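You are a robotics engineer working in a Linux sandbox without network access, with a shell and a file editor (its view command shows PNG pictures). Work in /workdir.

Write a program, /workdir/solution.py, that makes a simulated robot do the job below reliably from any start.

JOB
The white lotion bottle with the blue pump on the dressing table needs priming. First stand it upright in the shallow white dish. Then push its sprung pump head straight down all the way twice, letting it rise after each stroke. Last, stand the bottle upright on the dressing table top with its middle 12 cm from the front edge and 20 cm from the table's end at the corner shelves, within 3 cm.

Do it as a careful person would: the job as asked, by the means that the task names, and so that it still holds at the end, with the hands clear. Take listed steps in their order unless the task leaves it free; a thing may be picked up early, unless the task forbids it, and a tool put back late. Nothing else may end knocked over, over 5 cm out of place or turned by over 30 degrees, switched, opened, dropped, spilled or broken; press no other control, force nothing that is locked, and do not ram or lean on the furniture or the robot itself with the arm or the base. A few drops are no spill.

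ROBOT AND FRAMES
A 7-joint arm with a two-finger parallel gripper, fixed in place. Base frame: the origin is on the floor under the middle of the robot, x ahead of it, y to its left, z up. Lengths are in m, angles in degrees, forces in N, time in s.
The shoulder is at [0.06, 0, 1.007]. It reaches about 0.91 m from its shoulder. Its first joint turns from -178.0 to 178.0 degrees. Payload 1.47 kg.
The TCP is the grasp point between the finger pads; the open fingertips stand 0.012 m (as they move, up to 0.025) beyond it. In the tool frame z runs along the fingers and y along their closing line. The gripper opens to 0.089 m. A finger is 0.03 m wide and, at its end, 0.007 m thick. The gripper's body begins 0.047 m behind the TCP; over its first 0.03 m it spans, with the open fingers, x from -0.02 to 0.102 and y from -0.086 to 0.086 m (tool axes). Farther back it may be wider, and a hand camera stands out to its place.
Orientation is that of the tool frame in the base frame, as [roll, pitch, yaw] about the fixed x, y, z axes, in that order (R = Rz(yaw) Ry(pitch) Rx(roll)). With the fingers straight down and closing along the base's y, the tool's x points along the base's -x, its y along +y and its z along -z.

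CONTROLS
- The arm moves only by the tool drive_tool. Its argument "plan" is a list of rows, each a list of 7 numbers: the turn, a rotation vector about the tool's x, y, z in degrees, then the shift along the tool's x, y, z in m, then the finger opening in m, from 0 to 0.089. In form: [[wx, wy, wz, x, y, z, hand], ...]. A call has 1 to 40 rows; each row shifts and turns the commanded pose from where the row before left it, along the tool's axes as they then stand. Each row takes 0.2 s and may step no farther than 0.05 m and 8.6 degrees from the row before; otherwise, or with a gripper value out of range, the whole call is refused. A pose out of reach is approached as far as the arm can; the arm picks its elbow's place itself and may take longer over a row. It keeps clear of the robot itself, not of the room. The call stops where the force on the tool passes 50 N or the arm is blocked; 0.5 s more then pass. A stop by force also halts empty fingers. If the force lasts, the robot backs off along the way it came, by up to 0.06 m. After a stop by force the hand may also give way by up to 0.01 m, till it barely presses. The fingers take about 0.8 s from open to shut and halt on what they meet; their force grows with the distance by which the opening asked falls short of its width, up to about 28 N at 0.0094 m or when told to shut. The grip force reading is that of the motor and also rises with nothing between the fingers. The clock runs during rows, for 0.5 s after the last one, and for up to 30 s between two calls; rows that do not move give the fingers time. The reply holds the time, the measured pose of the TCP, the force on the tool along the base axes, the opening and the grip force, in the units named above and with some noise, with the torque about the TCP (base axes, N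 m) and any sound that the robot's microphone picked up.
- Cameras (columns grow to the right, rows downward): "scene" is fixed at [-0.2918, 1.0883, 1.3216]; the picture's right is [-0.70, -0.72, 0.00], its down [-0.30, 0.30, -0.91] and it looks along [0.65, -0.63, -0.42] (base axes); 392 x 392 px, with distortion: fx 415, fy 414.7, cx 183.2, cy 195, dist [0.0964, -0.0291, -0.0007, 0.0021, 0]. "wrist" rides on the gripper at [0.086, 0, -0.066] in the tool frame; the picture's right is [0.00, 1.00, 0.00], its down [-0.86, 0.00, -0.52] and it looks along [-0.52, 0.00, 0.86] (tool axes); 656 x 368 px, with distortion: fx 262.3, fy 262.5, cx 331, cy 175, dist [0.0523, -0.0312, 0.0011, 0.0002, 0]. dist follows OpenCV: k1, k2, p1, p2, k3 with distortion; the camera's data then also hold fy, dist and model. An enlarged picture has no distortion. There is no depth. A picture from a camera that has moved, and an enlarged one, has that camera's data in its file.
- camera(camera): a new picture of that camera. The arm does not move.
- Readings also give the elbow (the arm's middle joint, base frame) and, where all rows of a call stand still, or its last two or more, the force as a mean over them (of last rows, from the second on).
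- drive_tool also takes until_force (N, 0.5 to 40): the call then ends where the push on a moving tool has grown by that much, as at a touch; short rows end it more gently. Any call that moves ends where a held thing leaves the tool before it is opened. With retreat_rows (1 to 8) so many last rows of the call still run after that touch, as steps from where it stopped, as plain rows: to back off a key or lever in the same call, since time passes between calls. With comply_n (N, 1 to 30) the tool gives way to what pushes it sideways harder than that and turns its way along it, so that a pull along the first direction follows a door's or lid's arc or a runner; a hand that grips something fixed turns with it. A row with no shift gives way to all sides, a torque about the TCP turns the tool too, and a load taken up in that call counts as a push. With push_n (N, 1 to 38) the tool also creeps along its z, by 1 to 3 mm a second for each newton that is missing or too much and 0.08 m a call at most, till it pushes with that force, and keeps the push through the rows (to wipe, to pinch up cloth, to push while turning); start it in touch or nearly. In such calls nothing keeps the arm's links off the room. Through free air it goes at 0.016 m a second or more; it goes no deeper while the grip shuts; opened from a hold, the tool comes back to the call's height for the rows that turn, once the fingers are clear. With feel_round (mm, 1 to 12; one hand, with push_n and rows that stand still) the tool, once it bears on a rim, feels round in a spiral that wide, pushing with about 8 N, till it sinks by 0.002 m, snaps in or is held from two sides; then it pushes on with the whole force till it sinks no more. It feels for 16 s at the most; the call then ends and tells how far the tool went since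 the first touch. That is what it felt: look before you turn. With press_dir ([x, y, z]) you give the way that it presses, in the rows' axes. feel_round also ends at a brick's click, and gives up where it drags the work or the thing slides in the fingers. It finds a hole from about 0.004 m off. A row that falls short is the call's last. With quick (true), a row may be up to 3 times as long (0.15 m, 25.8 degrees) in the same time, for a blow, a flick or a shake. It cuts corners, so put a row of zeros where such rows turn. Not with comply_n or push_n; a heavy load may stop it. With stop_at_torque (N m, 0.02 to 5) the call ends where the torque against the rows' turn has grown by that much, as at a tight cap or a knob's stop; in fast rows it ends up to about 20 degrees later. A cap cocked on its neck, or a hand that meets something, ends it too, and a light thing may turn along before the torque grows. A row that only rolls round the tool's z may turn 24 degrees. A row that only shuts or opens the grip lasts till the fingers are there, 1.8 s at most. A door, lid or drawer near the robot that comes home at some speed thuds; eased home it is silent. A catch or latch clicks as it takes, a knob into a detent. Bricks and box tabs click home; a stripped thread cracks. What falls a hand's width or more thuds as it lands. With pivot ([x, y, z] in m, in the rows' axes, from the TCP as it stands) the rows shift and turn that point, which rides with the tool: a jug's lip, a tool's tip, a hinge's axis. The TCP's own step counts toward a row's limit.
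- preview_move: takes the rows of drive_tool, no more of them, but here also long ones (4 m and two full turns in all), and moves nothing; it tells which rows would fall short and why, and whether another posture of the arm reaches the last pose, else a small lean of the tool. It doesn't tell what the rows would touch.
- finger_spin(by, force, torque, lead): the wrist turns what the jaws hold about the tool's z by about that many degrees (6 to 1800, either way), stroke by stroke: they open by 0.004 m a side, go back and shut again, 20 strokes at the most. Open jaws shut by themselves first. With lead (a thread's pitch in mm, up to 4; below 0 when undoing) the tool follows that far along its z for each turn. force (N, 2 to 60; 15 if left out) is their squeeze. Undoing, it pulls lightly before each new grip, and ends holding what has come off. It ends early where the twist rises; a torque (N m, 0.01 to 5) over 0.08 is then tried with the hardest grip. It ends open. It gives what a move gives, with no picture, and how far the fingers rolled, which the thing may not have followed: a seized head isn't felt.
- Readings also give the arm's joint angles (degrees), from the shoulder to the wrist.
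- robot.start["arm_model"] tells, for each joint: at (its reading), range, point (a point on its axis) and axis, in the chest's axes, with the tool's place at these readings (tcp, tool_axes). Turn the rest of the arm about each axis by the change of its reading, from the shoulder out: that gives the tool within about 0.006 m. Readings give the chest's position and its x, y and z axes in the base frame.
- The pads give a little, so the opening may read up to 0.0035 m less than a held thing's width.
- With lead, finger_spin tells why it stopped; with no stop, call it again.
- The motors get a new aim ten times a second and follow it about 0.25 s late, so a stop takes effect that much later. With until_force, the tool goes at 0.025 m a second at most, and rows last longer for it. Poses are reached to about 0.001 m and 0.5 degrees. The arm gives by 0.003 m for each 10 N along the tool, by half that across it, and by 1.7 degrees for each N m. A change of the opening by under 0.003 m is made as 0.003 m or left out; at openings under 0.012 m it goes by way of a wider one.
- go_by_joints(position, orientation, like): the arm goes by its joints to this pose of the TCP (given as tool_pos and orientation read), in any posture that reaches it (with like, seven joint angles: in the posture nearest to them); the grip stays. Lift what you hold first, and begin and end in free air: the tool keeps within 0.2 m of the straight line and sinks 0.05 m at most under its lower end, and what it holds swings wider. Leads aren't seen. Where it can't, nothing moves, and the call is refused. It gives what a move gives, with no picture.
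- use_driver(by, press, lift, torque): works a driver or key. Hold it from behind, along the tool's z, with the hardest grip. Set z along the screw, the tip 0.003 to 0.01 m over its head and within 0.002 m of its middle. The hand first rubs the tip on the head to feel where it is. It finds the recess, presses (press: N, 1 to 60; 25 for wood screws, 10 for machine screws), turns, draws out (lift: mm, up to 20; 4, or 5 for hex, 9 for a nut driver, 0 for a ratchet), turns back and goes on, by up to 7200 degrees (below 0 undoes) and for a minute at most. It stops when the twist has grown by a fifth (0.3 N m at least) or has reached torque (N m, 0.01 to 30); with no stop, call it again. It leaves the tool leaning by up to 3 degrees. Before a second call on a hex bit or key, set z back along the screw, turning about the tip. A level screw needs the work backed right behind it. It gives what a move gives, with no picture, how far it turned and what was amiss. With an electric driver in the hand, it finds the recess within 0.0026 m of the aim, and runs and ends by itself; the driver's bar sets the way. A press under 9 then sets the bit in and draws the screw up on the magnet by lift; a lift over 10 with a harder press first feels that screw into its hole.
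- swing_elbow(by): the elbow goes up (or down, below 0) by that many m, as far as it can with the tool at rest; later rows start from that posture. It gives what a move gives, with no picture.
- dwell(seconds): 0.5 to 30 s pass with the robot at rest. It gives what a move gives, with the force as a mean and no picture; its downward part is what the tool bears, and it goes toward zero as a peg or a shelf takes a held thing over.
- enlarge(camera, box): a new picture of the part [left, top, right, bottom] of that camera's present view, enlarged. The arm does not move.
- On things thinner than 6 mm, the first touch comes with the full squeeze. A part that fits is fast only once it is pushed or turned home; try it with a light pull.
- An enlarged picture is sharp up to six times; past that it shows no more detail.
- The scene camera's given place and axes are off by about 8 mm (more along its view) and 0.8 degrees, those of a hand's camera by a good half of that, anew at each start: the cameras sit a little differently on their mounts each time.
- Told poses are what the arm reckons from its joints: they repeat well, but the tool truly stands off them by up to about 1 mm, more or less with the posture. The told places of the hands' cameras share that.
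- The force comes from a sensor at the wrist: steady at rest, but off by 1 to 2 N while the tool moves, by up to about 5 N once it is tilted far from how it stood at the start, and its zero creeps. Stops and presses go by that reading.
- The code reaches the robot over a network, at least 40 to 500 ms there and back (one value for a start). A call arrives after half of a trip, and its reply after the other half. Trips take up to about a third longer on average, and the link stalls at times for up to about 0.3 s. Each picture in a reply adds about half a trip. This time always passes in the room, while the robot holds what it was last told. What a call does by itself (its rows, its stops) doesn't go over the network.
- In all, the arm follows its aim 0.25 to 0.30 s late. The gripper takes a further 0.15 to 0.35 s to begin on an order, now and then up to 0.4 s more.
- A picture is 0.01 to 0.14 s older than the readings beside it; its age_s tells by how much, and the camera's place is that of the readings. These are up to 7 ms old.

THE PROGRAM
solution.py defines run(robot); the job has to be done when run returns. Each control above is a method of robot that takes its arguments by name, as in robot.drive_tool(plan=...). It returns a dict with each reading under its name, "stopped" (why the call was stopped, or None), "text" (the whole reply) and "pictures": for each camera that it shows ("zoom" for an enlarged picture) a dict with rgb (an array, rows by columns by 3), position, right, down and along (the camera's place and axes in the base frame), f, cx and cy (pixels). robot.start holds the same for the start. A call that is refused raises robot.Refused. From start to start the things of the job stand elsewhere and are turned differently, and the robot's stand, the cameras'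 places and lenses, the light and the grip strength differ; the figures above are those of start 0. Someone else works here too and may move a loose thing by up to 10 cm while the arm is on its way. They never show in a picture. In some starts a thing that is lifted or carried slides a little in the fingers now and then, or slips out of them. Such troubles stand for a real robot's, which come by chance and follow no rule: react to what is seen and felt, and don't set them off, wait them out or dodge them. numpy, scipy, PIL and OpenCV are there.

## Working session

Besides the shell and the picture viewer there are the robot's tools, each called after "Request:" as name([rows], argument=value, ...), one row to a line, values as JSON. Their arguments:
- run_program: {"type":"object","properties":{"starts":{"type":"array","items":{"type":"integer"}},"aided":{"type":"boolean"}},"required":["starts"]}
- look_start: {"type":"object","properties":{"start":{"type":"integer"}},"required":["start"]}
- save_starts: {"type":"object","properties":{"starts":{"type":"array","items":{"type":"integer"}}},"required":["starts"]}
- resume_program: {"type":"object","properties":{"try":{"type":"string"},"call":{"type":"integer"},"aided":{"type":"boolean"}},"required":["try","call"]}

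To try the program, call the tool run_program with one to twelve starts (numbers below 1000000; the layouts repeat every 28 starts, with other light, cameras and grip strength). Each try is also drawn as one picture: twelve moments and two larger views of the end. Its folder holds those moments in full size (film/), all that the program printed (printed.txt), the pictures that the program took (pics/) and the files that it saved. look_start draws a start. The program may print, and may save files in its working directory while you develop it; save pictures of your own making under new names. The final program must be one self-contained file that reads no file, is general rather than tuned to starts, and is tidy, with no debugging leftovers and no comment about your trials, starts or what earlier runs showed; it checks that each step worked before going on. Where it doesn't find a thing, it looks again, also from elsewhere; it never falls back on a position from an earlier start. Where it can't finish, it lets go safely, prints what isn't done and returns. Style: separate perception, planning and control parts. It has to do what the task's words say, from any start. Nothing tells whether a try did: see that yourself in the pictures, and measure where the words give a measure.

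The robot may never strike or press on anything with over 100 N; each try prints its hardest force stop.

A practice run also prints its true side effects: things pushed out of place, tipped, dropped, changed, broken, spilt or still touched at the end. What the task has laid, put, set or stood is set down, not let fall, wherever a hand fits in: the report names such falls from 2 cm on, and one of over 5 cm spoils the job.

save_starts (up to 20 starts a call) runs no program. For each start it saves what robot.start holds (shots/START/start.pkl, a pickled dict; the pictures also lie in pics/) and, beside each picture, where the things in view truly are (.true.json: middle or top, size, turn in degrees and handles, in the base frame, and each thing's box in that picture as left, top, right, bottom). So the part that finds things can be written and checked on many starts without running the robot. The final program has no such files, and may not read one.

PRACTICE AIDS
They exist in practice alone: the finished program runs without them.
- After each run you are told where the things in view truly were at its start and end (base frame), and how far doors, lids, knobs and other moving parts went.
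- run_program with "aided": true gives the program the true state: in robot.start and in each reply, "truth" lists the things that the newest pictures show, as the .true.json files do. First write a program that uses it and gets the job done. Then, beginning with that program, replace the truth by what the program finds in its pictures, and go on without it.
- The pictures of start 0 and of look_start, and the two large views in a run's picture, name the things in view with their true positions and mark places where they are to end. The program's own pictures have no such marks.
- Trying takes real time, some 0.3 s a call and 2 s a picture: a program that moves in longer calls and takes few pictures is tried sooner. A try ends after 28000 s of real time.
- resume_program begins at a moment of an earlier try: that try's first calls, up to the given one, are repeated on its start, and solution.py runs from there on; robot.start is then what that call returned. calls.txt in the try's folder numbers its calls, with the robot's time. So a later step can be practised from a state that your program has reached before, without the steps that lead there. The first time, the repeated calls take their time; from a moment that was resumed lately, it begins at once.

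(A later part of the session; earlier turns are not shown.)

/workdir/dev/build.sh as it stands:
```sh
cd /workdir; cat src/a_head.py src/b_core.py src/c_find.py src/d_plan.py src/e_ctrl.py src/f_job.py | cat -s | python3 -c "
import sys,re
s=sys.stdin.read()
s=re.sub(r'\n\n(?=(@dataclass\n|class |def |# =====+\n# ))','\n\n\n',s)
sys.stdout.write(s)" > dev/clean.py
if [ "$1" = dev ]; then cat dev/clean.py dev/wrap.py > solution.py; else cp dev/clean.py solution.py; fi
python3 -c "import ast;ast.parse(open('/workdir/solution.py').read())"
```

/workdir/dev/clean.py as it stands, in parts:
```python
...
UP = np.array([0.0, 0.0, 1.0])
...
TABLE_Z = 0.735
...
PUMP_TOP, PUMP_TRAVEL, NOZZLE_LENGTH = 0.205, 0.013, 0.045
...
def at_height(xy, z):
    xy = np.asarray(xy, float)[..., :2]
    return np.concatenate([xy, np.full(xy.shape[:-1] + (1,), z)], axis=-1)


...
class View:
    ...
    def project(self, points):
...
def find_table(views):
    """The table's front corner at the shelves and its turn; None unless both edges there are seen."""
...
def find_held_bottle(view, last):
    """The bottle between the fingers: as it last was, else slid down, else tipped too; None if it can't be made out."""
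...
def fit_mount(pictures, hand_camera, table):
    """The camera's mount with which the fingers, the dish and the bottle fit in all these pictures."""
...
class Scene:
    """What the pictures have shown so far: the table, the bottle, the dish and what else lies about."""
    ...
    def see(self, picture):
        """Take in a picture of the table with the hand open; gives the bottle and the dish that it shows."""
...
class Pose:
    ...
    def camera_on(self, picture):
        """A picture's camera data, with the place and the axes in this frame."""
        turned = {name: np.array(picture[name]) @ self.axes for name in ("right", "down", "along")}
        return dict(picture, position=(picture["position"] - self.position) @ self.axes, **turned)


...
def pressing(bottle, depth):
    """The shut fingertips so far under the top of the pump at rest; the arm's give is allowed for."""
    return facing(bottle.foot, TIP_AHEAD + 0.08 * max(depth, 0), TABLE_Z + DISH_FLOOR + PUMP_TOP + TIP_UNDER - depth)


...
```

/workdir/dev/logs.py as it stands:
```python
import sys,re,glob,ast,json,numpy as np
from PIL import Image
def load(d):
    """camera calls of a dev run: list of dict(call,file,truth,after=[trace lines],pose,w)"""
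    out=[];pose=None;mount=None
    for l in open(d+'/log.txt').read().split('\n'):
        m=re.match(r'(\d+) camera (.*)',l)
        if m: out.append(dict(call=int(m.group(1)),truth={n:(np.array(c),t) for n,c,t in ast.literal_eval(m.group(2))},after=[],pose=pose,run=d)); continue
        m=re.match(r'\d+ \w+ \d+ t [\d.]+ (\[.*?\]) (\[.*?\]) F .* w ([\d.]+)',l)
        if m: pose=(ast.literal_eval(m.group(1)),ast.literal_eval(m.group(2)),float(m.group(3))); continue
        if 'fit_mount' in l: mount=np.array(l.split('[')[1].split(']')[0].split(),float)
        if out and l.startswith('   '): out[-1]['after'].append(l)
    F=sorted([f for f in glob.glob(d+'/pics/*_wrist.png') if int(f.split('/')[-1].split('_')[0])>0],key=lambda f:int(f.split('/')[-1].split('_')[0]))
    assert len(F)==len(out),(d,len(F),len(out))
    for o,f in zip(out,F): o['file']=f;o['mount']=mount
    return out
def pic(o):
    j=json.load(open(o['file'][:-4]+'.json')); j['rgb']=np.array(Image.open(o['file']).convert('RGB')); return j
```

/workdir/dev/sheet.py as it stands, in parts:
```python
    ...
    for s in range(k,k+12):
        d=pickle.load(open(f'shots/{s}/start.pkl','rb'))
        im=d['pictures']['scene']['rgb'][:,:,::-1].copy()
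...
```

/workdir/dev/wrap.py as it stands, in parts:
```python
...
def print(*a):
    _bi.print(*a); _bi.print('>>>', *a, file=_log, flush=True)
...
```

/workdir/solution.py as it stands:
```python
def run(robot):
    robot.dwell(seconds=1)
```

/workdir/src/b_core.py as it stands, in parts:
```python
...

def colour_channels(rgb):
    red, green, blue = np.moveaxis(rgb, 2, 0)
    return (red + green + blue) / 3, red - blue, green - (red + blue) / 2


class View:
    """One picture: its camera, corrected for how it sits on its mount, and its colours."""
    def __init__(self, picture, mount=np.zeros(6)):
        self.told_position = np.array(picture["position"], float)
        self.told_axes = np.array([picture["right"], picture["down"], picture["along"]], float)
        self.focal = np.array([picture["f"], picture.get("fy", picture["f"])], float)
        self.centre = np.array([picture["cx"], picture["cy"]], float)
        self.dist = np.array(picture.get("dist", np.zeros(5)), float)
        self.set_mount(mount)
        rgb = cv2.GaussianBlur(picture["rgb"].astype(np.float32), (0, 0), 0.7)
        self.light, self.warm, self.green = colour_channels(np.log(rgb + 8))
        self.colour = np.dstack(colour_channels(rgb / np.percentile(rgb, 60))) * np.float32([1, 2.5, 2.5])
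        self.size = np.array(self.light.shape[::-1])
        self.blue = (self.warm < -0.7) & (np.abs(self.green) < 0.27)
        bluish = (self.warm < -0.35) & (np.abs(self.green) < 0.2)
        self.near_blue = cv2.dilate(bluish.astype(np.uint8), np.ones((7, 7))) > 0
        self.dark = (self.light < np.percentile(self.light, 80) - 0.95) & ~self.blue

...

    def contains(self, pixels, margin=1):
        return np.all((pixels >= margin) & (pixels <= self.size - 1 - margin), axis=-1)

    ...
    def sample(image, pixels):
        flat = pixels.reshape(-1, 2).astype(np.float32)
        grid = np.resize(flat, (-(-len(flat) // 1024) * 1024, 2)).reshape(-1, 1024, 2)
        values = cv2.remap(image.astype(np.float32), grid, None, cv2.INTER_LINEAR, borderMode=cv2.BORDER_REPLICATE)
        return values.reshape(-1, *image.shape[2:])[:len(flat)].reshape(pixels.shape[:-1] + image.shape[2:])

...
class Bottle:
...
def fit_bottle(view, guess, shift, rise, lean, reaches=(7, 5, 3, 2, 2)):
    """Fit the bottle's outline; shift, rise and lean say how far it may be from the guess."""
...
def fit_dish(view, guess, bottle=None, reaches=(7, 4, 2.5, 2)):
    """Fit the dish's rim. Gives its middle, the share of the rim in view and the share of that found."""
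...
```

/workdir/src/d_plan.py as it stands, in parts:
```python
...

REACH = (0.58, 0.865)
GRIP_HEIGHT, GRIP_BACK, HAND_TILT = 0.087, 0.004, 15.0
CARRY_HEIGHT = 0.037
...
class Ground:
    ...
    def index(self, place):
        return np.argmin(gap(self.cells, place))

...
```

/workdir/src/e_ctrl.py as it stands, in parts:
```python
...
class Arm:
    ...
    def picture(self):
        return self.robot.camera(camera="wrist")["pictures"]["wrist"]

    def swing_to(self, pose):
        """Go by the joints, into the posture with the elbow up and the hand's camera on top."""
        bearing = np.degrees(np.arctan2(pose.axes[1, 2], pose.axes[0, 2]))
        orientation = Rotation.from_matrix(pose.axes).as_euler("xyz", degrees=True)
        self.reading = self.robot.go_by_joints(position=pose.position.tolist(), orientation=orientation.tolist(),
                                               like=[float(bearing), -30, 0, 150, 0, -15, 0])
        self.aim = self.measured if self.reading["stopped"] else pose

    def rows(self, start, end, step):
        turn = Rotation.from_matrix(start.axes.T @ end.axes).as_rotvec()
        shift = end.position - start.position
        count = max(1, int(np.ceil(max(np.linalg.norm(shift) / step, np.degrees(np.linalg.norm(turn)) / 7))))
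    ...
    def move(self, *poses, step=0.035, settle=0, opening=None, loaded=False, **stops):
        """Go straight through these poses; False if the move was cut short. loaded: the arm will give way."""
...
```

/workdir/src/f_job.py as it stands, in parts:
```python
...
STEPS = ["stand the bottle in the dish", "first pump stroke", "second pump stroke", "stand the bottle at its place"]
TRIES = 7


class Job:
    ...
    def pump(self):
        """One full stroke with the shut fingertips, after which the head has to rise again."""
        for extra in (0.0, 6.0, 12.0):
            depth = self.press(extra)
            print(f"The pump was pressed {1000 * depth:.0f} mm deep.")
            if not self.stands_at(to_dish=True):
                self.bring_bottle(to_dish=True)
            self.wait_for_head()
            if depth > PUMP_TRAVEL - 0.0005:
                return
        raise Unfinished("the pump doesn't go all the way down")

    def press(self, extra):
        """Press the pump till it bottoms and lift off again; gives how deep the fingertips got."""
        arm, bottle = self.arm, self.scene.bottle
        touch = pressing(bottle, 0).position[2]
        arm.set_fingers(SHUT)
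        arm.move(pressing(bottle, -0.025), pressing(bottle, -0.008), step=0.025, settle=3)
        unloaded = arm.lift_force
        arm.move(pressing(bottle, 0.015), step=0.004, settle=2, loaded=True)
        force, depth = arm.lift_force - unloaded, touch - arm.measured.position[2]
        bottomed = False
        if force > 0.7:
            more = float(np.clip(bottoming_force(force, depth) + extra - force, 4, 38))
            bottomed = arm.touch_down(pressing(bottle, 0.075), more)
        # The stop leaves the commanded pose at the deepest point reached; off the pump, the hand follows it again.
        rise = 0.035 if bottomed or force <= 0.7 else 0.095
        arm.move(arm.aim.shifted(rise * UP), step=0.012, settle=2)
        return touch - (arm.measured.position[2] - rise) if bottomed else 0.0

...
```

Request:
resume_program(try="016_start3081", call=55)

```text
start 3081: the program ran to its end; ended at 76 s after 1 calls; force stops 0; side effects: body lotion pump was pressed out of turn; picture: runs/019_start3081/film.png
truly, at the start (base frame, m): body lotion pump bottle middle [0.737, 0.347, 0.823], turned 109.0 degrees; trinket dish middle [0.635, 0.629, 0.747], turned 125.0 degrees; body lotion pump bottle pump middle [0.741, 0.338, 0.933], slid to -0.0 (shut 0.0, open 0.013); dressing table top top [0.594, 0.538, 0.735], turned -45.0 degrees
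truly, at the end (base frame, m): body lotion pump bottle middle [0.635, 0.629, 0.831], turned 129.0 degrees; trinket dish middle [0.635, 0.629, 0.747], turned 125.0 degrees; body lotion pump bottle pump middle [0.641, 0.622, 0.941], slid to -0.0 (shut 0.0, open 0.013); dressing table top top [0.594, 0.538, 0.735], turned -45.0 degrees; makeup brush middle [0.418, 0.713, 0.751], turned -20.0 degrees
truly, parts that move: body lotion pump bottle pump slides from 0 (shut) to 13 (open) mm: -0 at the start, -0 to 3.6 on the way, -0 at the end
```

Request:
resume_program(try="016_start3081", call=64)

```text
start 3081: the program ran to its end; ended at 92 s after 1 calls; force stops 0; side effects: none; picture: runs/020_start3081/film.png
truly, at the start (base frame, m): body lotion pump bottle middle [0.737, 0.347, 0.823], turned 109.0 degrees; trinket dish middle [0.635, 0.629, 0.747], turned 125.0 degrees; body lotion pump bottle pump middle [0.741, 0.338, 0.933], slid to -0.0 (shut 0.0, open 0.013); dressing table top top [0.594, 0.538, 0.735], turned -45.0 degrees
truly, at the end (base frame, m): body lotion pump bottle middle [0.635, 0.629, 0.831], turned 129.0 degrees; trinket dish middle [0.635, 0.629, 0.747], turned 125.0 degrees; body lotion pump bottle pump middle [0.641, 0.622, 0.941], slid to -0.0 (shut 0.0, open 0.013); dressing table top top [0.594, 0.538, 0.735], turned -45.0 degrees; makeup brush middle [0.418, 0.713, 0.751], turned -20.0 degrees
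truly, parts that move: body lotion pump bottle pump slides from 0 (shut) to 13 (open) mm: -0 at the start, -0 to 3.5 on the way, -0 at the end
```

```bash
cd /workdir && python3 - <<'E'
import glob,re,numpy as np
v=[]
for d in sorted(glob.glob('runs/01[0-6]_start*')):
    L=open(d+'/log.txt').read().split('\n')
    for i,l in enumerate(L):
        if 'pump was pressed' in l and 'bottoming' in L[i-3]:
            z=float(re.search(r't [\d.]+ \[[-\d.]+, [-\d.]+, ([\d.]+)',L[i-1]).group(1)); v.append(round(1000*(0.969-z+0.035),1))
print(len(v),sorted(v)[:12],sorted(v)[-5:])
def sub(f,a,b):
    f='src/'+f; s=open(f).read(); assert s.count(a)==1,(f,a); open(f,'w').write(s.replace(a,b))
sub('b_core.py','''        grid = np.resize(flat, (-(-len(flat) // 1024) * 1024, 2)).reshape(-1, 1024, 2)
''','''        grid = np.resize(flat, (len(flat) // 1024 + 1, 1024, 2))
''')
sub('f_job.py','arm.move(pressing(bottle, 0.015), step=0.004','arm.move(pressing(bottle, 0.022), step=0.004')
sub('f_job.py','if depth > PUMP_TRAVEL - 0.0005:','if depth > PUMP_TRAVEL - HEIGHT_ERROR:')
sub('f_job.py','TRIES = 7\n','TRIES = 7\nHEIGHT_ERROR = 0.0012\n')
sub('e_ctrl.py','''        self.reading = self.robot.go_by_joints(position=pose.position.tolist(), orientation=orientation.tolist(),
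                                               like=[float(bearing), -30, 0, 150, 0, -15, 0])
        self.aim = self.measured if self.reading["stopped"] else pose
''','''        try:
            self.reading = self.robot.go_by_joints(position=pose.position.tolist(), orientation=orientation.tolist(),
                                                   like=[float(bearing), -30, 0, 150, 0, -15, 0])
            self.aim = self.measured if self.reading["stopped"] else pose
        except self.robot.Refused:
            self.move(pose)
''')
E
bash dev/build.sh dev
cat > dev/fuzz.py <<'E'
import sys,pickle,traceback,warnings; sys.path.insert(0,'dev')
from logs import *
exec(open('dev/clean.py').read())
warnings.simplefilter('ignore')
d='runs/016_start3081'; L=load(d); m=L[-1]['mount']; P=[pic(o) for o in L[:3]]
tb=find_table([View(p,m) for p in P]); rng=np.random.default_rng(0)
cases={}
for s in (0,9,22): cases[f'start{s}']=pickle.load(open(f'shots/{s}/start.pkl','rb'))['pictures']['wrist']
p=P[2]
cases['black']=dict(p,rgb=0*p['rgb']); cases['white']=dict(p,rgb=0*p['rgb']+255); cases['noise']=dict(p,rgb=rng.integers(0,255,p['rgb'].shape).astype(np.uint8))
cases['blue']=dict(p,rgb=(0*p['rgb']+np.uint8([20,50,160])))
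cases['away']=dict(p,along=-np.array(p['along']),right=-np.array(p['right']))
B=Bottle(np.array([0.737,0.347,0.735]),UP)
for k,c in cases.items():
    for name,f in dict(table=lambda:find_table([View(c),View(c)]),see=lambda:Scene(tb,m).see(c),held=lambda:find_held_bottle(View(c),B),fit=lambda:fit_bottle(View(c),B,.003,.003,2).support,dish=lambda:fit_dish(View(c),B.foot,B),mount=lambda:fit_mount([c,c],dict(Pose(np.array(p['position']),np.eye(3)).camera_on(c)),tb)).items():
        try: r=f()
        except Exception as e: print(k,name,'EXC',repr(e)[:100],traceback.extract_tb(e.__traceback__)[2].name); continue
        if name in('table','see','held') : print(k,name,r)
E
python3 dev/fuzz.py 2>&1 | cut -c1-200
```

```text
126 [14.2, 14.3, 14.4, 14.7, 14.9, 14.9, 14.9, 14.9, 15.0, 15.1, 15.1, 15.1] [16.9, 17.0, 17.1, 17.3, 17.5]
start0 table None
start0 see {'bottle': None, 'dish': array([0.39991525, 0.5601345 ])}
start0 held None
start9 table Table(corner=array([0.6484728 , 0.40376706]), turn=np.float64(-1.5871130491792704))
start9 see {'bottle': None, 'dish': None}
start9 held None
start22 table Table(corner=array([0.54029131, 0.24409181]), turn=np.float64(-1.5814297934038077))
start22 see {'bottle': None, 'dish': None}
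start22 held None
black table None
black see {'bottle': None, 'dish': None}
black held None
white table None
white see {'bottle': None, 'dish': None}
white held None
noise table None
noise see {'bottle': None, 'dish': None}
noise held Bottle(foot=array([0.73279513, 0.34662647, 0.73071074]), axis=array([ 0.02398621, -0.0291795 ,  0.99928635]), support=np.float64(0.839622641509434))
blue table None
blue see {'bottle': None, 'dish': None}
blue held None
away table None
away see {'bottle': None, 'dish': None}
away held None
```

```bash
cd /workdir && bash dev/build.sh && wc -l solution.py && python3 - <<'E'
import ast,re,collections
s=open('solution.py').read(); t=ast.parse(s)
names=collections.Counter(re.findall(r'[A-Za-z_]\w*',s))
for n in ast.walk(t):
    if isinstance(n,(ast.FunctionDef,ast.ClassDef)) and names[n.name]<2: print('unused def',n.name)
    if isinstance(n,ast.Name) and isinstance(n.ctx,ast.Store) and names[n.id]<2: print('unused name',n.id)
for f in ast.walk(t):
    if isinstance(f,ast.FunctionDef):
        loads={n.id for n in ast.walk(f) if isinstance(n,ast.Name) and isinstance(n.ctx,ast.Load)}
        for n in ast.walk(f):
            if isinstance(n,ast.Name) and isinstance(n.ctx,ast.Store) and n.id not in loads and n.id!='_': print(f.name,'unused local',n.id)
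            if isinstance(n,ast.arg) and n.arg not in loads and n.arg!='self': print(f.name,'unused arg',n.arg)
print('max line',max(map(len,s.split('\n'))))
print([l for l in s.split('\n') if re.search(r'open\(|truth|pickle|DEV|trial|start \d',l)])
E
sed -n 1,75p solution.py
```

```text
1134 solution.py
unused def onto_plane
max line 120
[]
"""Prime a lotion pump bottle: stand it in the dish, pump twice, stand it at its place.

Parts: known sizes, perception (hand camera), planning, control, and the job itself.
Lengths are in m, angles in degrees and forces in N, all in the robot's base frame.
"""
from dataclasses import dataclass

import cv2
import numpy as np
from scipy.sparse import coo_matrix
from scipy.sparse.csgraph import dijkstra
from scipy.spatial.transform import Rotation


# ======================================================================================
# Known sizes
# ======================================================================================

UP = np.array([0.0, 0.0, 1.0])
SHOULDER = np.array([0.06, 0.0])

TABLE_Z = 0.735
TABLE_THICKNESS = 0.028
TABLE_LENGTH, TABLE_DEPTH = 0.88, 0.55
PLACE_FROM_END, PLACE_FROM_FRONT, PLACE_TOLERANCE = 0.20, 0.12, 0.03

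DISH_RADIUS, DISH_HEIGHT, DISH_FLOOR = 0.055, 0.024, 0.008
DISH_RIM = (0.054, 0.0232)

BOTTLE_RADIUS, BOTTLE_MIDDLE = 0.036, 0.087
PUMP_TOP, PUMP_TRAVEL, NOZZLE_LENGTH = 0.205, 0.013, 0.045
# (radius, height) of the bottle's outline, from its foot to the top of its collar.
BOTTLE_PROFILE = np.array([
    (0.0, 0.0), (0.030, 0.0), (0.034, 0.004), (0.036, 0.012), (0.036, 0.117), (0.0345, 0.124),
    (0.0315, 0.1286), (0.0214, 0.1386), (0.015, 0.1453), (0.0133, 0.149), (0.0133, 0.158),
    (0.0161, 0.158), (0.0161, 0.1717), (0.0, 0.177)])

OPEN, SHUT = 0.089, 0.0
# Straight edges of one open finger as the hand camera sees them, in the tool frame.
FINGER_EDGES = np.array([
    [(0.015, 0.0465, 0.0111), (0.015, 0.0500, 0.0111)],
    [(0.010, 0.0440, 0.011), (-0.010, 0.0440, 0.011)],
    [(-0.015, 0.0447, 0.005), (-0.015, 0.0447, -0.020)],
    [(0.015, 0.0518, 0.009), (0.015, 0.0518, 0.000)],
    [(0.015, 0.0527, -0.006), (0.015, 0.0527, -0.020)]])
# How far the camera may be turned (rad) and shifted on its mount, in its own axes.
MOUNT_SPREAD = np.array([0.006, 0.006, 0.006, 0.004, 0.004, 0.007])
GOOD_FIT = 0.55
MAP_STEP = 0.005


# ======================================================================================
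# Geometry
# ======================================================================================


def unit(v):
    return np.asarray(v, float) / np.linalg.norm(v, axis=-1, keepdims=True)


def angle_between(a, b):
    return np.degrees(np.arccos(np.clip(unit(a) @ unit(b), -1, 1)))


def at_height(xy, z):
    xy = np.asarray(xy, float)[..., :2]
    return np.concatenate([xy, np.full(xy.shape[:-1] + (1,), z)], axis=-1)


def gap(a, b):
    """Distance between places, seen from above."""
    return np.linalg.norm(np.asarray(a)[..., :2] - np.asarray(b)[..., :2], axis=-1)


def ring(count):
```

```bash
cd /workdir && python3 - <<'E'
import re
def sub(f,a,b):
    f='src/'+f; s=open(f).read(); assert s.count(a)==1,(f,a); open(f,'w').write(s.replace(a,b))
s=open('src/b_core.py').read(); i=s.index('    def onto_plane'); j=s.index('    def contains'); open('src/b_core.py','w').write(s[:i]+s[j:])
sub('a_head.py','GOOD_FIT = 0.55\nMAP_STEP = 0.005\n','')
sub('b_core.py','''def colour_channels(rgb):''','''GOOD_FIT = 0.55     # the least share of an outline that has to lie on edges
MAP_STEP = 0.005    # the size of a cell in the map of the table top


def colour_channels(rgb):''')
sub('a_head.py','DISH_RIM = (0.054, 0.0232)','DISH_RIM = (0.054, 0.0232)    # radius and height of the rim as it shows in a picture')
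sub('a_head.py','Parts: known sizes, perception','Parts: known sizes, geometry, perception')
sub('d_plan.py','REACH = (0.58, 0.865)\n','REACH = (0.58, 0.865)    # from the shoulder, seen from above, where the hand can hold the bottle\n')
sub('f_job.py','HEIGHT_ERROR = 0.0012\n','HEIGHT_ERROR = 0.0012    # how far the told height of the fingertips may be off\n')
E
bash dev/build.sh && md5sum solution.py && cp solution.py dev/final_v2.py && python3 -c "
print([3360+l for l in (0,3,5,7,10,11,12,14,15,16,17,18)], [3360+l for l in (20,21,22,23,24,1,2,4,6,9,19,25)], 3360%28)"
```

```text
537b314177d1276eea04c10c334cbce0  solution.py
[3360, 3363, 3365, 3367, 3370, 3371, 3372, 3374, 3375, 3376, 3377, 3378] [3380, 3381, 3382, 3383, 3384, 3361, 3362, 3364, 3366, 3369, 3379, 3385] 0
```

Request:
run_program(starts=[3360,3363,3365,3367,3370,3371,3372,3374,3375,3376,3377,3378])

```text
start 3360: the program ran to its end; ended at 152 s after 136 calls; force stops 0; side effects: none; picture: runs/021_start3360/film.png
truly, at the start (base frame, m): body lotion pump bottle middle [0.638, 0.428, 0.823], turned 110.0 degrees; trinket dish middle [0.396, 0.561, 0.747], turned -100.0 degrees; body lotion pump bottle pump middle [0.642, 0.419, 0.933], slid to -0.0 (shut 0.0, open 0.013); dressing table top top [0.558, 0.573, 0.735], turned -45.0 degrees
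truly, at the end (base frame, m): body lotion pump bottle middle [0.33, 0.682, 0.823], turned 138.0 degrees; trinket dish middle [0.396, 0.561, 0.747], turned -100.0 degrees; body lotion pump bottle pump middle [0.337, 0.676, 0.933], slid to -0.0 (shut 0.0, open 0.013); dressing table top top [0.558, 0.573, 0.735], turned -45.0 degrees; makeup brush middle [0.36, 0.772, 0.751], turned -20.0 degrees
truly, parts that move: body lotion pump bottle pump slides from 0 (shut) to 13 (open) mm: -0 at the start, -0 to 7.9 on the way, -0 at the end; top drawer slides from 0 (shut) to 410 (open) mm: 0 at the start, 0 to 0 on the way, 0 at the end; brush drawer slides from 0 (shut) to 410 (open) mm: 0 at the start, 0 to 0 on the way, 0 at the end
The bottle slid by 37 mm in the fingers.
The bottle slid by 37 mm in the fingers.
Done: stand the bottle in the dish
The pump was pressed 16 mm deep.
Done: first pump stroke
The pump was pressed 16 mm deep.
Done: second pump stroke
Done: stand the bottle at its place

start 3363: the program ran to its end; ended at 144 s after 98 calls; force stops 0; side effects: none; picture: runs/021_start3363/film.png
truly, at the start (base frame, m): body lotion pump bottle middle [0.689, 0.367, 0.823], turned 137.0 degrees; trinket dish middle [0.637, 0.47, 0.747], turned 50.0 degrees; body lotion pump bottle pump middle [0.696, 0.36, 0.933], slid to -0.0 (shut 0.0, open 0.013); dressing table top top [0.594, 0.538, 0.735], turned -45.0 degrees
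truly, at the end (base frame, m): body lotion pump bottle middle [0.361, 0.645, 0.823], turned 172.0 degrees; trinket dish middle [0.637, 0.471, 0.747], turned 50.0 degrees; body lotion pump bottle pump middle [0.371, 0.644, 0.933], slid to -0.0 (shut 0.0, open 0.013); dressing table top top [0.594, 0.538, 0.735], turned -45.0 degrees; makeup brush middle [0.488, 0.644, 0.751], turned -20.0 degrees
truly, parts that move: body lotion pump bottle pump slides from 0 (shut) to 13 (open) mm: -0 at the start, -0 to 6.1 on the way, -0 at the end; top drawer slides from 0 (shut) to 410 (open) mm: 0 at the start, 0 to 0 on the way, 0 at the end; brush drawer slides from 0 (shut) to 410 (open) mm: 0 at the start, 0 to 0 on the way, 0 at the end
Done: stand the bottle in the dish
The pump was pressed 17 mm deep.
Done: first pump stroke
The pump was pressed 17 mm deep.
Done: second pump stroke
Done: stand the bottle at its place

start 3365: the program ran to its end; ended at 127 s after 102 calls; force stops 0; side effects: none; picture: runs/021_start3365/film.png
truly, at the start (base frame, m): body lotion pump bottle middle [0.68, 0.393, 0.823], turned -153.0 degrees; trinket dish middle [0.619, 0.635, 0.747], turned 83.0 degrees; body lotion pump bottle pump middle [0.689, 0.398, 0.933], slid to -0.0 (shut 0.0, open 0.013); dressing table top top [0.558, 0.573, 0.735], turned -45.0 degrees
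truly, at the end (base frame, m): body lotion pump bottle middle [0.331, 0.684, 0.823], turned -121.0 degrees; trinket dish middle [0.619, 0.635, 0.747], turned 83.0 degrees; body lotion pump bottle pump middle [0.336, 0.693, 0.933], slid to -0.0 (shut 0.0, open 0.013); dressing table top top [0.558, 0.573, 0.735], turned -45.0 degrees; makeup brush middle [0.384, 0.747, 0.751], turned -20.0 degrees
truly, parts that move: body lotion pump bottle pump slides from 0 (shut) to 13 (open) mm: -0 at the start, -0 to 6.5 on the way, -0 at the end; top drawer slides from 0 (shut) to 410 (open) mm: 0 at the start, 0 to 0 on the way, 0 at the end
Done: stand the bottle in the dish
The pump was pressed 17 mm deep.
Done: first pump stroke
The pump was pressed 17 mm deep.
Done: second pump stroke
Done: stand the bottle at its place

start 3367: the program ran to its end; ended at 115 s after 92 calls; force stops 0; side effects: none; picture: runs/021_start3367/film.png
truly, at the start (base frame, m): body lotion pump bottle middle [0.615, 0.508, 0.823], turned 13.0 degrees; trinket dish middle [0.473, 0.592, 0.747], turned 165.0 degrees; body lotion pump bottle pump middle [0.606, 0.505, 0.933], slid to -0.0 (shut 0.0, open 0.013); dressing table top top [0.559, 0.573, 0.735], turned -45.0 degrees
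truly, at the end (base frame, m): body lotion pump bottle middle [0.331, 0.683, 0.823], turned 40.0 degrees; trinket dish middle [0.473, 0.592, 0.747], turned 165.0 degrees; body lotion pump bottle pump middle [0.323, 0.677, 0.933], slid to -0.0 (shut 0.0, open 0.013); dressing table top top [0.559, 0.573, 0.735], turned -45.0 degrees; makeup brush middle [0.364, 0.767, 0.751], turned -20.0 degrees
truly, parts that move: body lotion pump bottle pump slides from 0 (shut) to 13 (open) mm: -0 at the start, -0 to 8.1 on the way, -0 at the end; top drawer slides from 0 (shut) to 410 (open) mm: 0 at the start, 0 to 0 on the way, 0 at the end; brush drawer slides from 0 (shut) to 410 (open) mm: 0 at the start, 0 to 0 on the way, 0 at the end
Done: stand the bottle in the dish
The pump was pressed 16 mm deep.
Done: first pump stroke
The pump was pressed 16 mm deep.
Done: second pump stroke
Done: stand the bottle at its place

start 3370: the program ran to its end; ended at 132 s after 106 calls; force stops 0; side effects: none; picture: runs/021_start3370/film.png
truly, at the start (base frame, m): body lotion pump bottle middle [0.656, 0.443, 0.823], turned -165.0 degrees; trinket dish middle [0.61, 0.607, 0.747], turned -9.0 degrees; body lotion pump bottle pump middle [0.666, 0.445, 0.933], slid to -0.0 (shut 0.0, open 0.013); dressing table top top [0.629, 0.502, 0.735], turned -45.0 degrees
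truly, at the end (base frame, m): body lotion pump bottle middle [0.4, 0.614, 0.823], turned -146.0 degrees; trinket dish middle [0.61, 0.607, 0.747], turned -9.0 degrees; body lotion pump bottle pump middle [0.408, 0.619, 0.933], slid to -0.0 (shut 0.0, open 0.013); dressing table top top [0.629, 0.502, 0.735], turned -45.0 degrees; makeup brush middle [0.441, 0.691, 0.751], turned -20.0 degrees
truly, parts that move: body lotion pump bottle pump slides from 0 (shut) to 13 (open) mm: -0 at the start, -0 to 5.9 on the way, -0 at the end; top drawer slides from 0 (shut) to 410 (open) mm: 0 at the start, 0 to 0 on the way, 0 at the end
Done: stand the bottle in the dish
The pump was pressed 16 mm deep.
Done: first pump stroke
The pump was pressed 16 mm deep.
Done: second pump stroke
The bottle slid by 7 mm in the fingers.
Done: stand the bottle at its place

start 3371: the program ran to its end; ended at 147 s after 112 calls; force stops 0; side effects: none; picture: runs/021_start3371/film.png
truly, at the start (base frame, m): body lotion pump bottle middle [0.707, 0.477, 0.823], turned -30.0 degrees; trinket dish middle [0.59, 0.565, 0.747], turned 22.0 degrees; body lotion pump bottle pump middle [0.698, 0.482, 0.933], slid to -0.0 (shut 0.0, open 0.013); dressing table top top [0.629, 0.573, 0.735], turned -45.0 degrees
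truly, at the end (base frame, m): body lotion pump bottle middle [0.4, 0.683, 0.823], turned 0.0 degrees; trinket dish middle [0.59, 0.565, 0.747], turned 22.0 degrees; body lotion pump bottle pump middle [0.39, 0.683, 0.933], slid to -0.0 (shut 0.0, open 0.013); dressing table top top [0.629, 0.573, 0.735], turned -45.0 degrees; makeup brush middle [0.414, 0.788, 0.751], turned -20.0 degrees
truly, parts that move: body lotion pump bottle pump slides from 0 (shut) to 13 (open) mm: -0 at the start, -0 to 7.6 on the way, -0 at the end; top drawer slides from 0 (shut) to 410 (open) mm: 0 at the start, 0 to 0 on the way, 0 at the end
The bottle slid by 26 mm in the fingers.
Done: stand the bottle in the dish
The pump was pressed 16 mm deep.
Done: first pump stroke
The pump was pressed 16 mm deep.
Done: second pump stroke
The bottle slid by 4 mm in the fingers.
Done: stand the bottle at its place

start 3372: the program ran to its end; ended at 124 s after 98 calls; force stops 0; side effects: none; picture: runs/021_start3372/film.png
truly, at the start (base frame, m): body lotion pump bottle middle [0.771, 0.341, 0.823], turned 73.0 degrees; trinket dish middle [0.643, 0.49, 0.747], turned -20.0 degrees; body lotion pump bottle pump middle [0.768, 0.332, 0.933], slid to -0.0 (shut 0.0, open 0.013); dressing table top top [0.594, 0.538, 0.735], turned -45.0 degrees
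truly, at the end (base frame, m): body lotion pump bottle middle [0.362, 0.646, 0.823], turned 113.0 degrees; trinket dish middle [0.643, 0.49, 0.747], turned -20.0 degrees; body lotion pump bottle pump middle [0.366, 0.637, 0.933], slid to -0.0 (shut 0.0, open 0.013); dressing table top top [0.594, 0.538, 0.735], turned -45.0 degrees; makeup brush middle [0.484, 0.647, 0.751], turned -20.0 degrees
truly, parts that move: body lotion pump bottle pump slides from 0 (shut) to 13 (open) mm: -0 at the start, -0 to 7 on the way, -0 at the end; mirror light switch turns from -10 (shut) to 10 (open) degrees: -10 at the start, -10 to -10 on the way, -10 at the end; top drawer slides from 0 (shut) to 410 (open) mm: 0 at the start, 0 to 0 on the way, 0 at the end; brush drawer slides from 0 (shut) to 410 (open) mm: 0 at the start, 0 to 0 on the way, 0 at the end
Done: stand the bottle in the dish
The pump was pressed 16 mm deep.
Done: first pump stroke
The pump was pressed 16 mm deep.
Done: second pump stroke
Done: stand the bottle at its place

start 3374: the program ran to its end; ended at 151 s after 100 calls; force stops 0; side effects: none; picture: runs/021_start3374/film.png
truly, at the start (base frame, m): body lotion pump bottle middle [0.782, 0.406, 0.823], turned -140.0 degrees; trinket dish middle [0.596, 0.421, 0.747], turned -107.0 degrees; body lotion pump bottle pump middle [0.789, 0.413, 0.933], slid to -0.0 (shut 0.0, open 0.013); dressing table top top [0.629, 0.573, 0.735], turned -45.0 degrees
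truly, at the end (base frame, m): body lotion pump bottle middle [0.399, 0.684, 0.823], turned -107.0 degrees; trinket dish middle [0.596, 0.421, 0.747], turned -107.0 degrees; body lotion pump bottle pump middle [0.402, 0.694, 0.933], slid to -0.0 (shut 0.0, open 0.013); dressing table top top [0.629, 0.573, 0.735], turned -45.0 degrees; makeup brush middle [0.558, 0.644, 0.751], turned -20.0 degrees
truly, parts that move: body lotion pump bottle pump slides from 0 (shut) to 13 (open) mm: -0 at the start, -0 to 8.8 on the way, -0 at the end; mirror light switch turns from -10 (shut) to 10 (open) degrees: -10 at the start, -10 to -10 on the way, -10 at the end; top drawer slides from 0 (shut) to 410 (open) mm: 0 at the start, 0 to 0 on the way, 0 at the end; brush drawer slides from 0 (shut) to 410 (open) mm: 0 at the start, 0 to 0 on the way, 0 at the end
Done: stand the bottle in the dish
The pump was pressed 15 mm deep.
Done: first pump stroke
The pump was pressed 15 mm deep.
Done: second pump stroke
Done: stand the bottle at its place

start 3375: the program ran to its end; ended at 123 s after 108 calls; force stops 0; side effects: none; picture: runs/021_start3375/film.png
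truly, at the start (base frame, m): body lotion pump bottle middle [0.757, 0.353, 0.823], turned 118.0 degrees; trinket dish middle [0.678, 0.54, 0.747], turned -144.0 degrees; body lotion pump bottle pump middle [0.762, 0.344, 0.933], slid to -0.0 (shut 0.0, open 0.013); dressing table top top [0.594, 0.537, 0.735], turned -45.0 degrees
truly, at the end (base frame, m): body lotion pump bottle middle [0.362, 0.645, 0.823], turned 156.0 degrees; trinket dish middle [0.678, 0.539, 0.747], turned -144.0 degrees; body lotion pump bottle pump middle [0.371, 0.641, 0.933], slid to -0.0 (shut 0.0, open 0.013); dressing table top top [0.594, 0.537, 0.735], turned -45.0 degrees; makeup brush middle [0.484, 0.648, 0.751], turned -20.0 degrees
truly, parts that move: body lotion pump bottle pump slides from 0 (shut) to 13 (open) mm: -0 at the start, -0 to 7.8 on the way, -0 at the end; mirror light switch turns from -10 (shut) to 10 (open) degrees: -10 at the start, -10 to -10 on the way, -10 at the end; top drawer slides from 0 (shut) to 410 (open) mm: 0 at the start, 0 to 0 on the way, 0 at the end; brush drawer slides from 0 (shut) to 410 (open) mm: 0 at the start, 0 to 0 on the way, 0 at the end
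Done: stand the bottle in the dish
The pump was pressed 15 mm deep.
Done: first pump stroke
The pump was pressed 16 mm deep.
Done: second pump stroke
Done: stand the bottle at its place

start 3376: the program ran to its end; ended at 121 s after 96 calls; force stops 0; side effects: none; picture: runs/021_start3376/film.png
truly, at the start (base frame, m): body lotion pump bottle middle [0.821, -0.193, 0.823], turned -74.0 degrees; trinket dish middle [0.726, -0.018, 0.747], turned -91.0 degrees; body lotion pump bottle pump middle [0.818, -0.184, 0.933], slid to -0.0 (shut 0.0, open 0.013); dressing table top top [0.85, -0.09, 0.735], turned -90.0 degrees
truly, at the end (base frame, m): body lotion pump bottle middle [0.767, 0.15, 0.823], turned -49.0 degrees; trinket dish middle [0.726, -0.018, 0.747], turned -91.0 degrees; body lotion pump bottle pump middle [0.761, 0.157, 0.933], slid to -0.0 (shut 0.0, open 0.013); dressing table top top [0.85, -0.09, 0.735], turned -90.0 degrees; makeup brush middle [0.85, 0.198, 0.751], turned -65.0 degrees
truly, parts that move: body lotion pump bottle pump slides from 0 (shut) to 13 (open) mm: -0 at the start, -0 to 9.1 on the way, -0 at the end; top drawer slides from 0 (shut) to 410 (open) mm: 0 at the start, 0 to 0 on the way, 0 at the end; brush drawer slides from 0 (shut) to 410 (open) mm: 0 at the start, 0 to 0 on the way, 0 at the end
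Done: stand the bottle in the dish
The pump was pressed 15 mm deep.
Done: first pump stroke
The pump was pressed 16 mm deep.
Done: second pump stroke
The bottle slid by 23 mm in the fingers.
Done: stand the bottle at its place

start 3377: the program ran to its end; ended at 127 s after 100 calls; force stops 0; side effects: none; picture: runs/021_start3377/film.png
truly, at the start (base frame, m): body lotion pump bottle middle [0.594, 0.581, 0.823], turned 65.0 degrees; trinket dish middle [0.566, 0.439, 0.747], turned 132.0 degrees; body lotion pump bottle pump middle [0.59, 0.572, 0.933], slid to -0.0 (shut 0.0, open 0.013); dressing table top top [0.629, 0.573, 0.735], turned -45.0 degrees
truly, at the end (base frame, m): body lotion pump bottle middle [0.398, 0.686, 0.823], turned 83.0 degrees; trinket dish middle [0.565, 0.44, 0.747], turned 134.0 degrees; body lotion pump bottle pump middle [0.397, 0.676, 0.933], slid to -0.0 (shut 0.0, open 0.013); dressing table top top [0.629, 0.573, 0.735], turned -45.0 degrees; makeup brush middle [0.442, 0.76, 0.751], turned -20.0 degrees
truly, parts that move: body lotion pump bottle pump slides from 0 (shut) to 13 (open) mm: -0 at the start, -0 to 9.8 on the way, -0 at the end; top drawer slides from 0 (shut) to 410 (open) mm: 0 at the start, 0 to 0 on the way, 0 at the end
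Done: stand the bottle in the dish
The pump was pressed 15 mm deep.
Done: first pump stroke
The pump was pressed 15 mm deep.
Done: second pump stroke
Done: stand the bottle at its place

start 3378: the program ran to its end; ended at 116 s after 100 calls; force stops 0; side effects: none; picture: runs/021_start3378/film.png
truly, at the start (base frame, m): body lotion pump bottle middle [0.739, 0.368, 0.823], turned -133.0 degrees; trinket dish middle [0.534, 0.388, 0.747], turned -131.0 degrees; body lotion pump bottle pump middle [0.746, 0.376, 0.933], slid to -0.0 (shut 0.0, open 0.013); dressing table top top [0.594, 0.537, 0.735], turned -45.0 degrees
truly, at the end (base frame, m): body lotion pump bottle middle [0.367, 0.65, 0.823], turned -96.0 degrees; trinket dish middle [0.534, 0.388, 0.747], turned -131.0 degrees; body lotion pump bottle pump middle [0.368, 0.66, 0.933], slid to -0.0 (shut 0.0, open 0.013); dressing table top top [0.594, 0.537, 0.735], turned -45.0 degrees; makeup brush middle [0.54, 0.591, 0.751], turned -20.0 degrees
truly, parts that move: body lotion pump bottle pump slides from 0 (shut) to 13 (open) mm: -0 at the start, -0 to 8 on the way, -0 at the end; top drawer slides from 0 (shut) to 410 (open) mm: 0 at the start, 0 to 0 on the way, 0 at the end; brush drawer slides from 0 (shut) to 410 (open) mm: 0 at the start, 0 to 0 on the way, 0 at the end
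Done: stand the bottle in the dish
The pump was pressed 16 mm deep.
Done: first pump stroke
The pump was pressed 16 mm deep.
Done: second pump stroke
Done: stand the bottle at its place
```

View /workdir/runs/021_start3376/film.png

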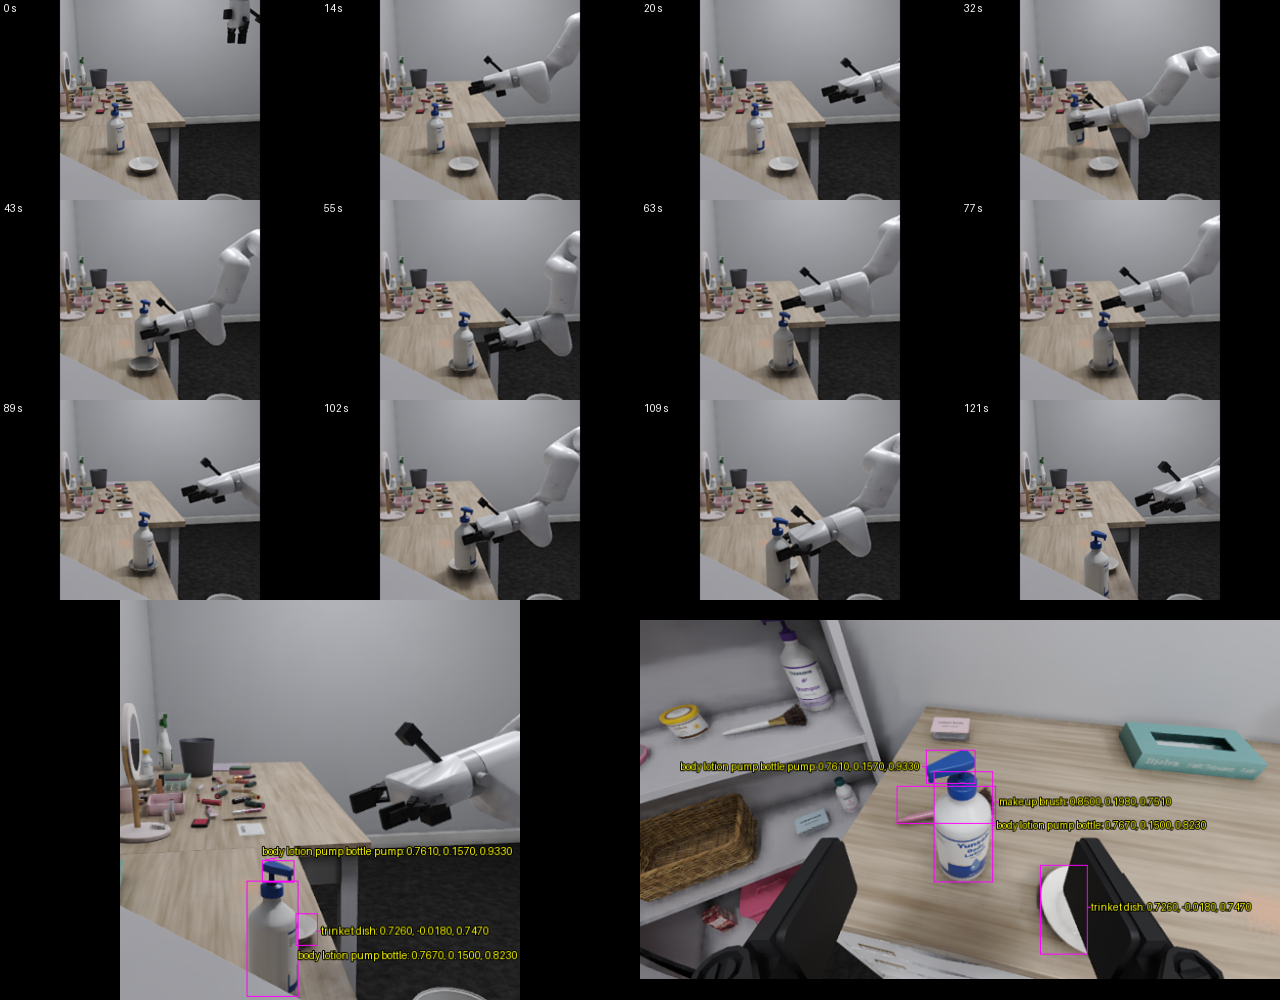

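```bash
cd /workdir && cat > dev/meas.py <<'E'
import sys; sys.path.insert(0,'dev')
from logs import *
exec(open('dev/clean.py').read())
ims=[]
for d,top,yaw,end in (('runs/021_start3376',(0.85,-0.09),-90,(0.767,0.150)),('runs/021_start3363',(0.594,0.538),-45,(0.361,0.645))):
    F=sorted(glob.glob(d+'/pics/*_wrist.png')); 
    P=[pic(dict(file=f)) for f in F[1:5]]
    hc=None
    for f in (F[3],F[-1]):
        p=pic(dict(file=f)); v=View(p)
        a=np.radians(yaw); U=np.array([np.cos(a),np.sin(a)]); V=np.array([-np.sin(a),np.cos(a)])
        u,w=np.meshgrid(np.arange(-0.52,-0.02,0.0015),np.arange(0.2,-0.28,-0.0015))
        pts=at_height(np.array(top)+u[...,None]*U+w[...,None]*V,TABLE_Z); px=v.project(pts).astype(np.float32)
        im=cv2.remap(p['rgb'][...,::-1].copy(),px,None,cv2.INTER_LINEAR)
        q=lambda uu,ww:(int((uu+0.52)/0.0015),int((0.2-ww)/0.0015))
        e=np.array(end)-top; eu,ew=e@U,e@V
        cv2.circle(im,q(eu,ew),24,(0,0,255),1)
        cv2.arrowedLine(im,q(eu,ew),q(eu-0.2,ew),(0,255,0),1,tipLength=0.04); cv2.arrowedLine(im,q(eu,ew),q(eu,ew-0.12),(0,255,0),1,tipLength=0.06)
        ims.append(im)
cv2.imwrite('dev/m.png',np.hstack(ims))
E
python3 dev/meas.py
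```

```text
(no output)
```

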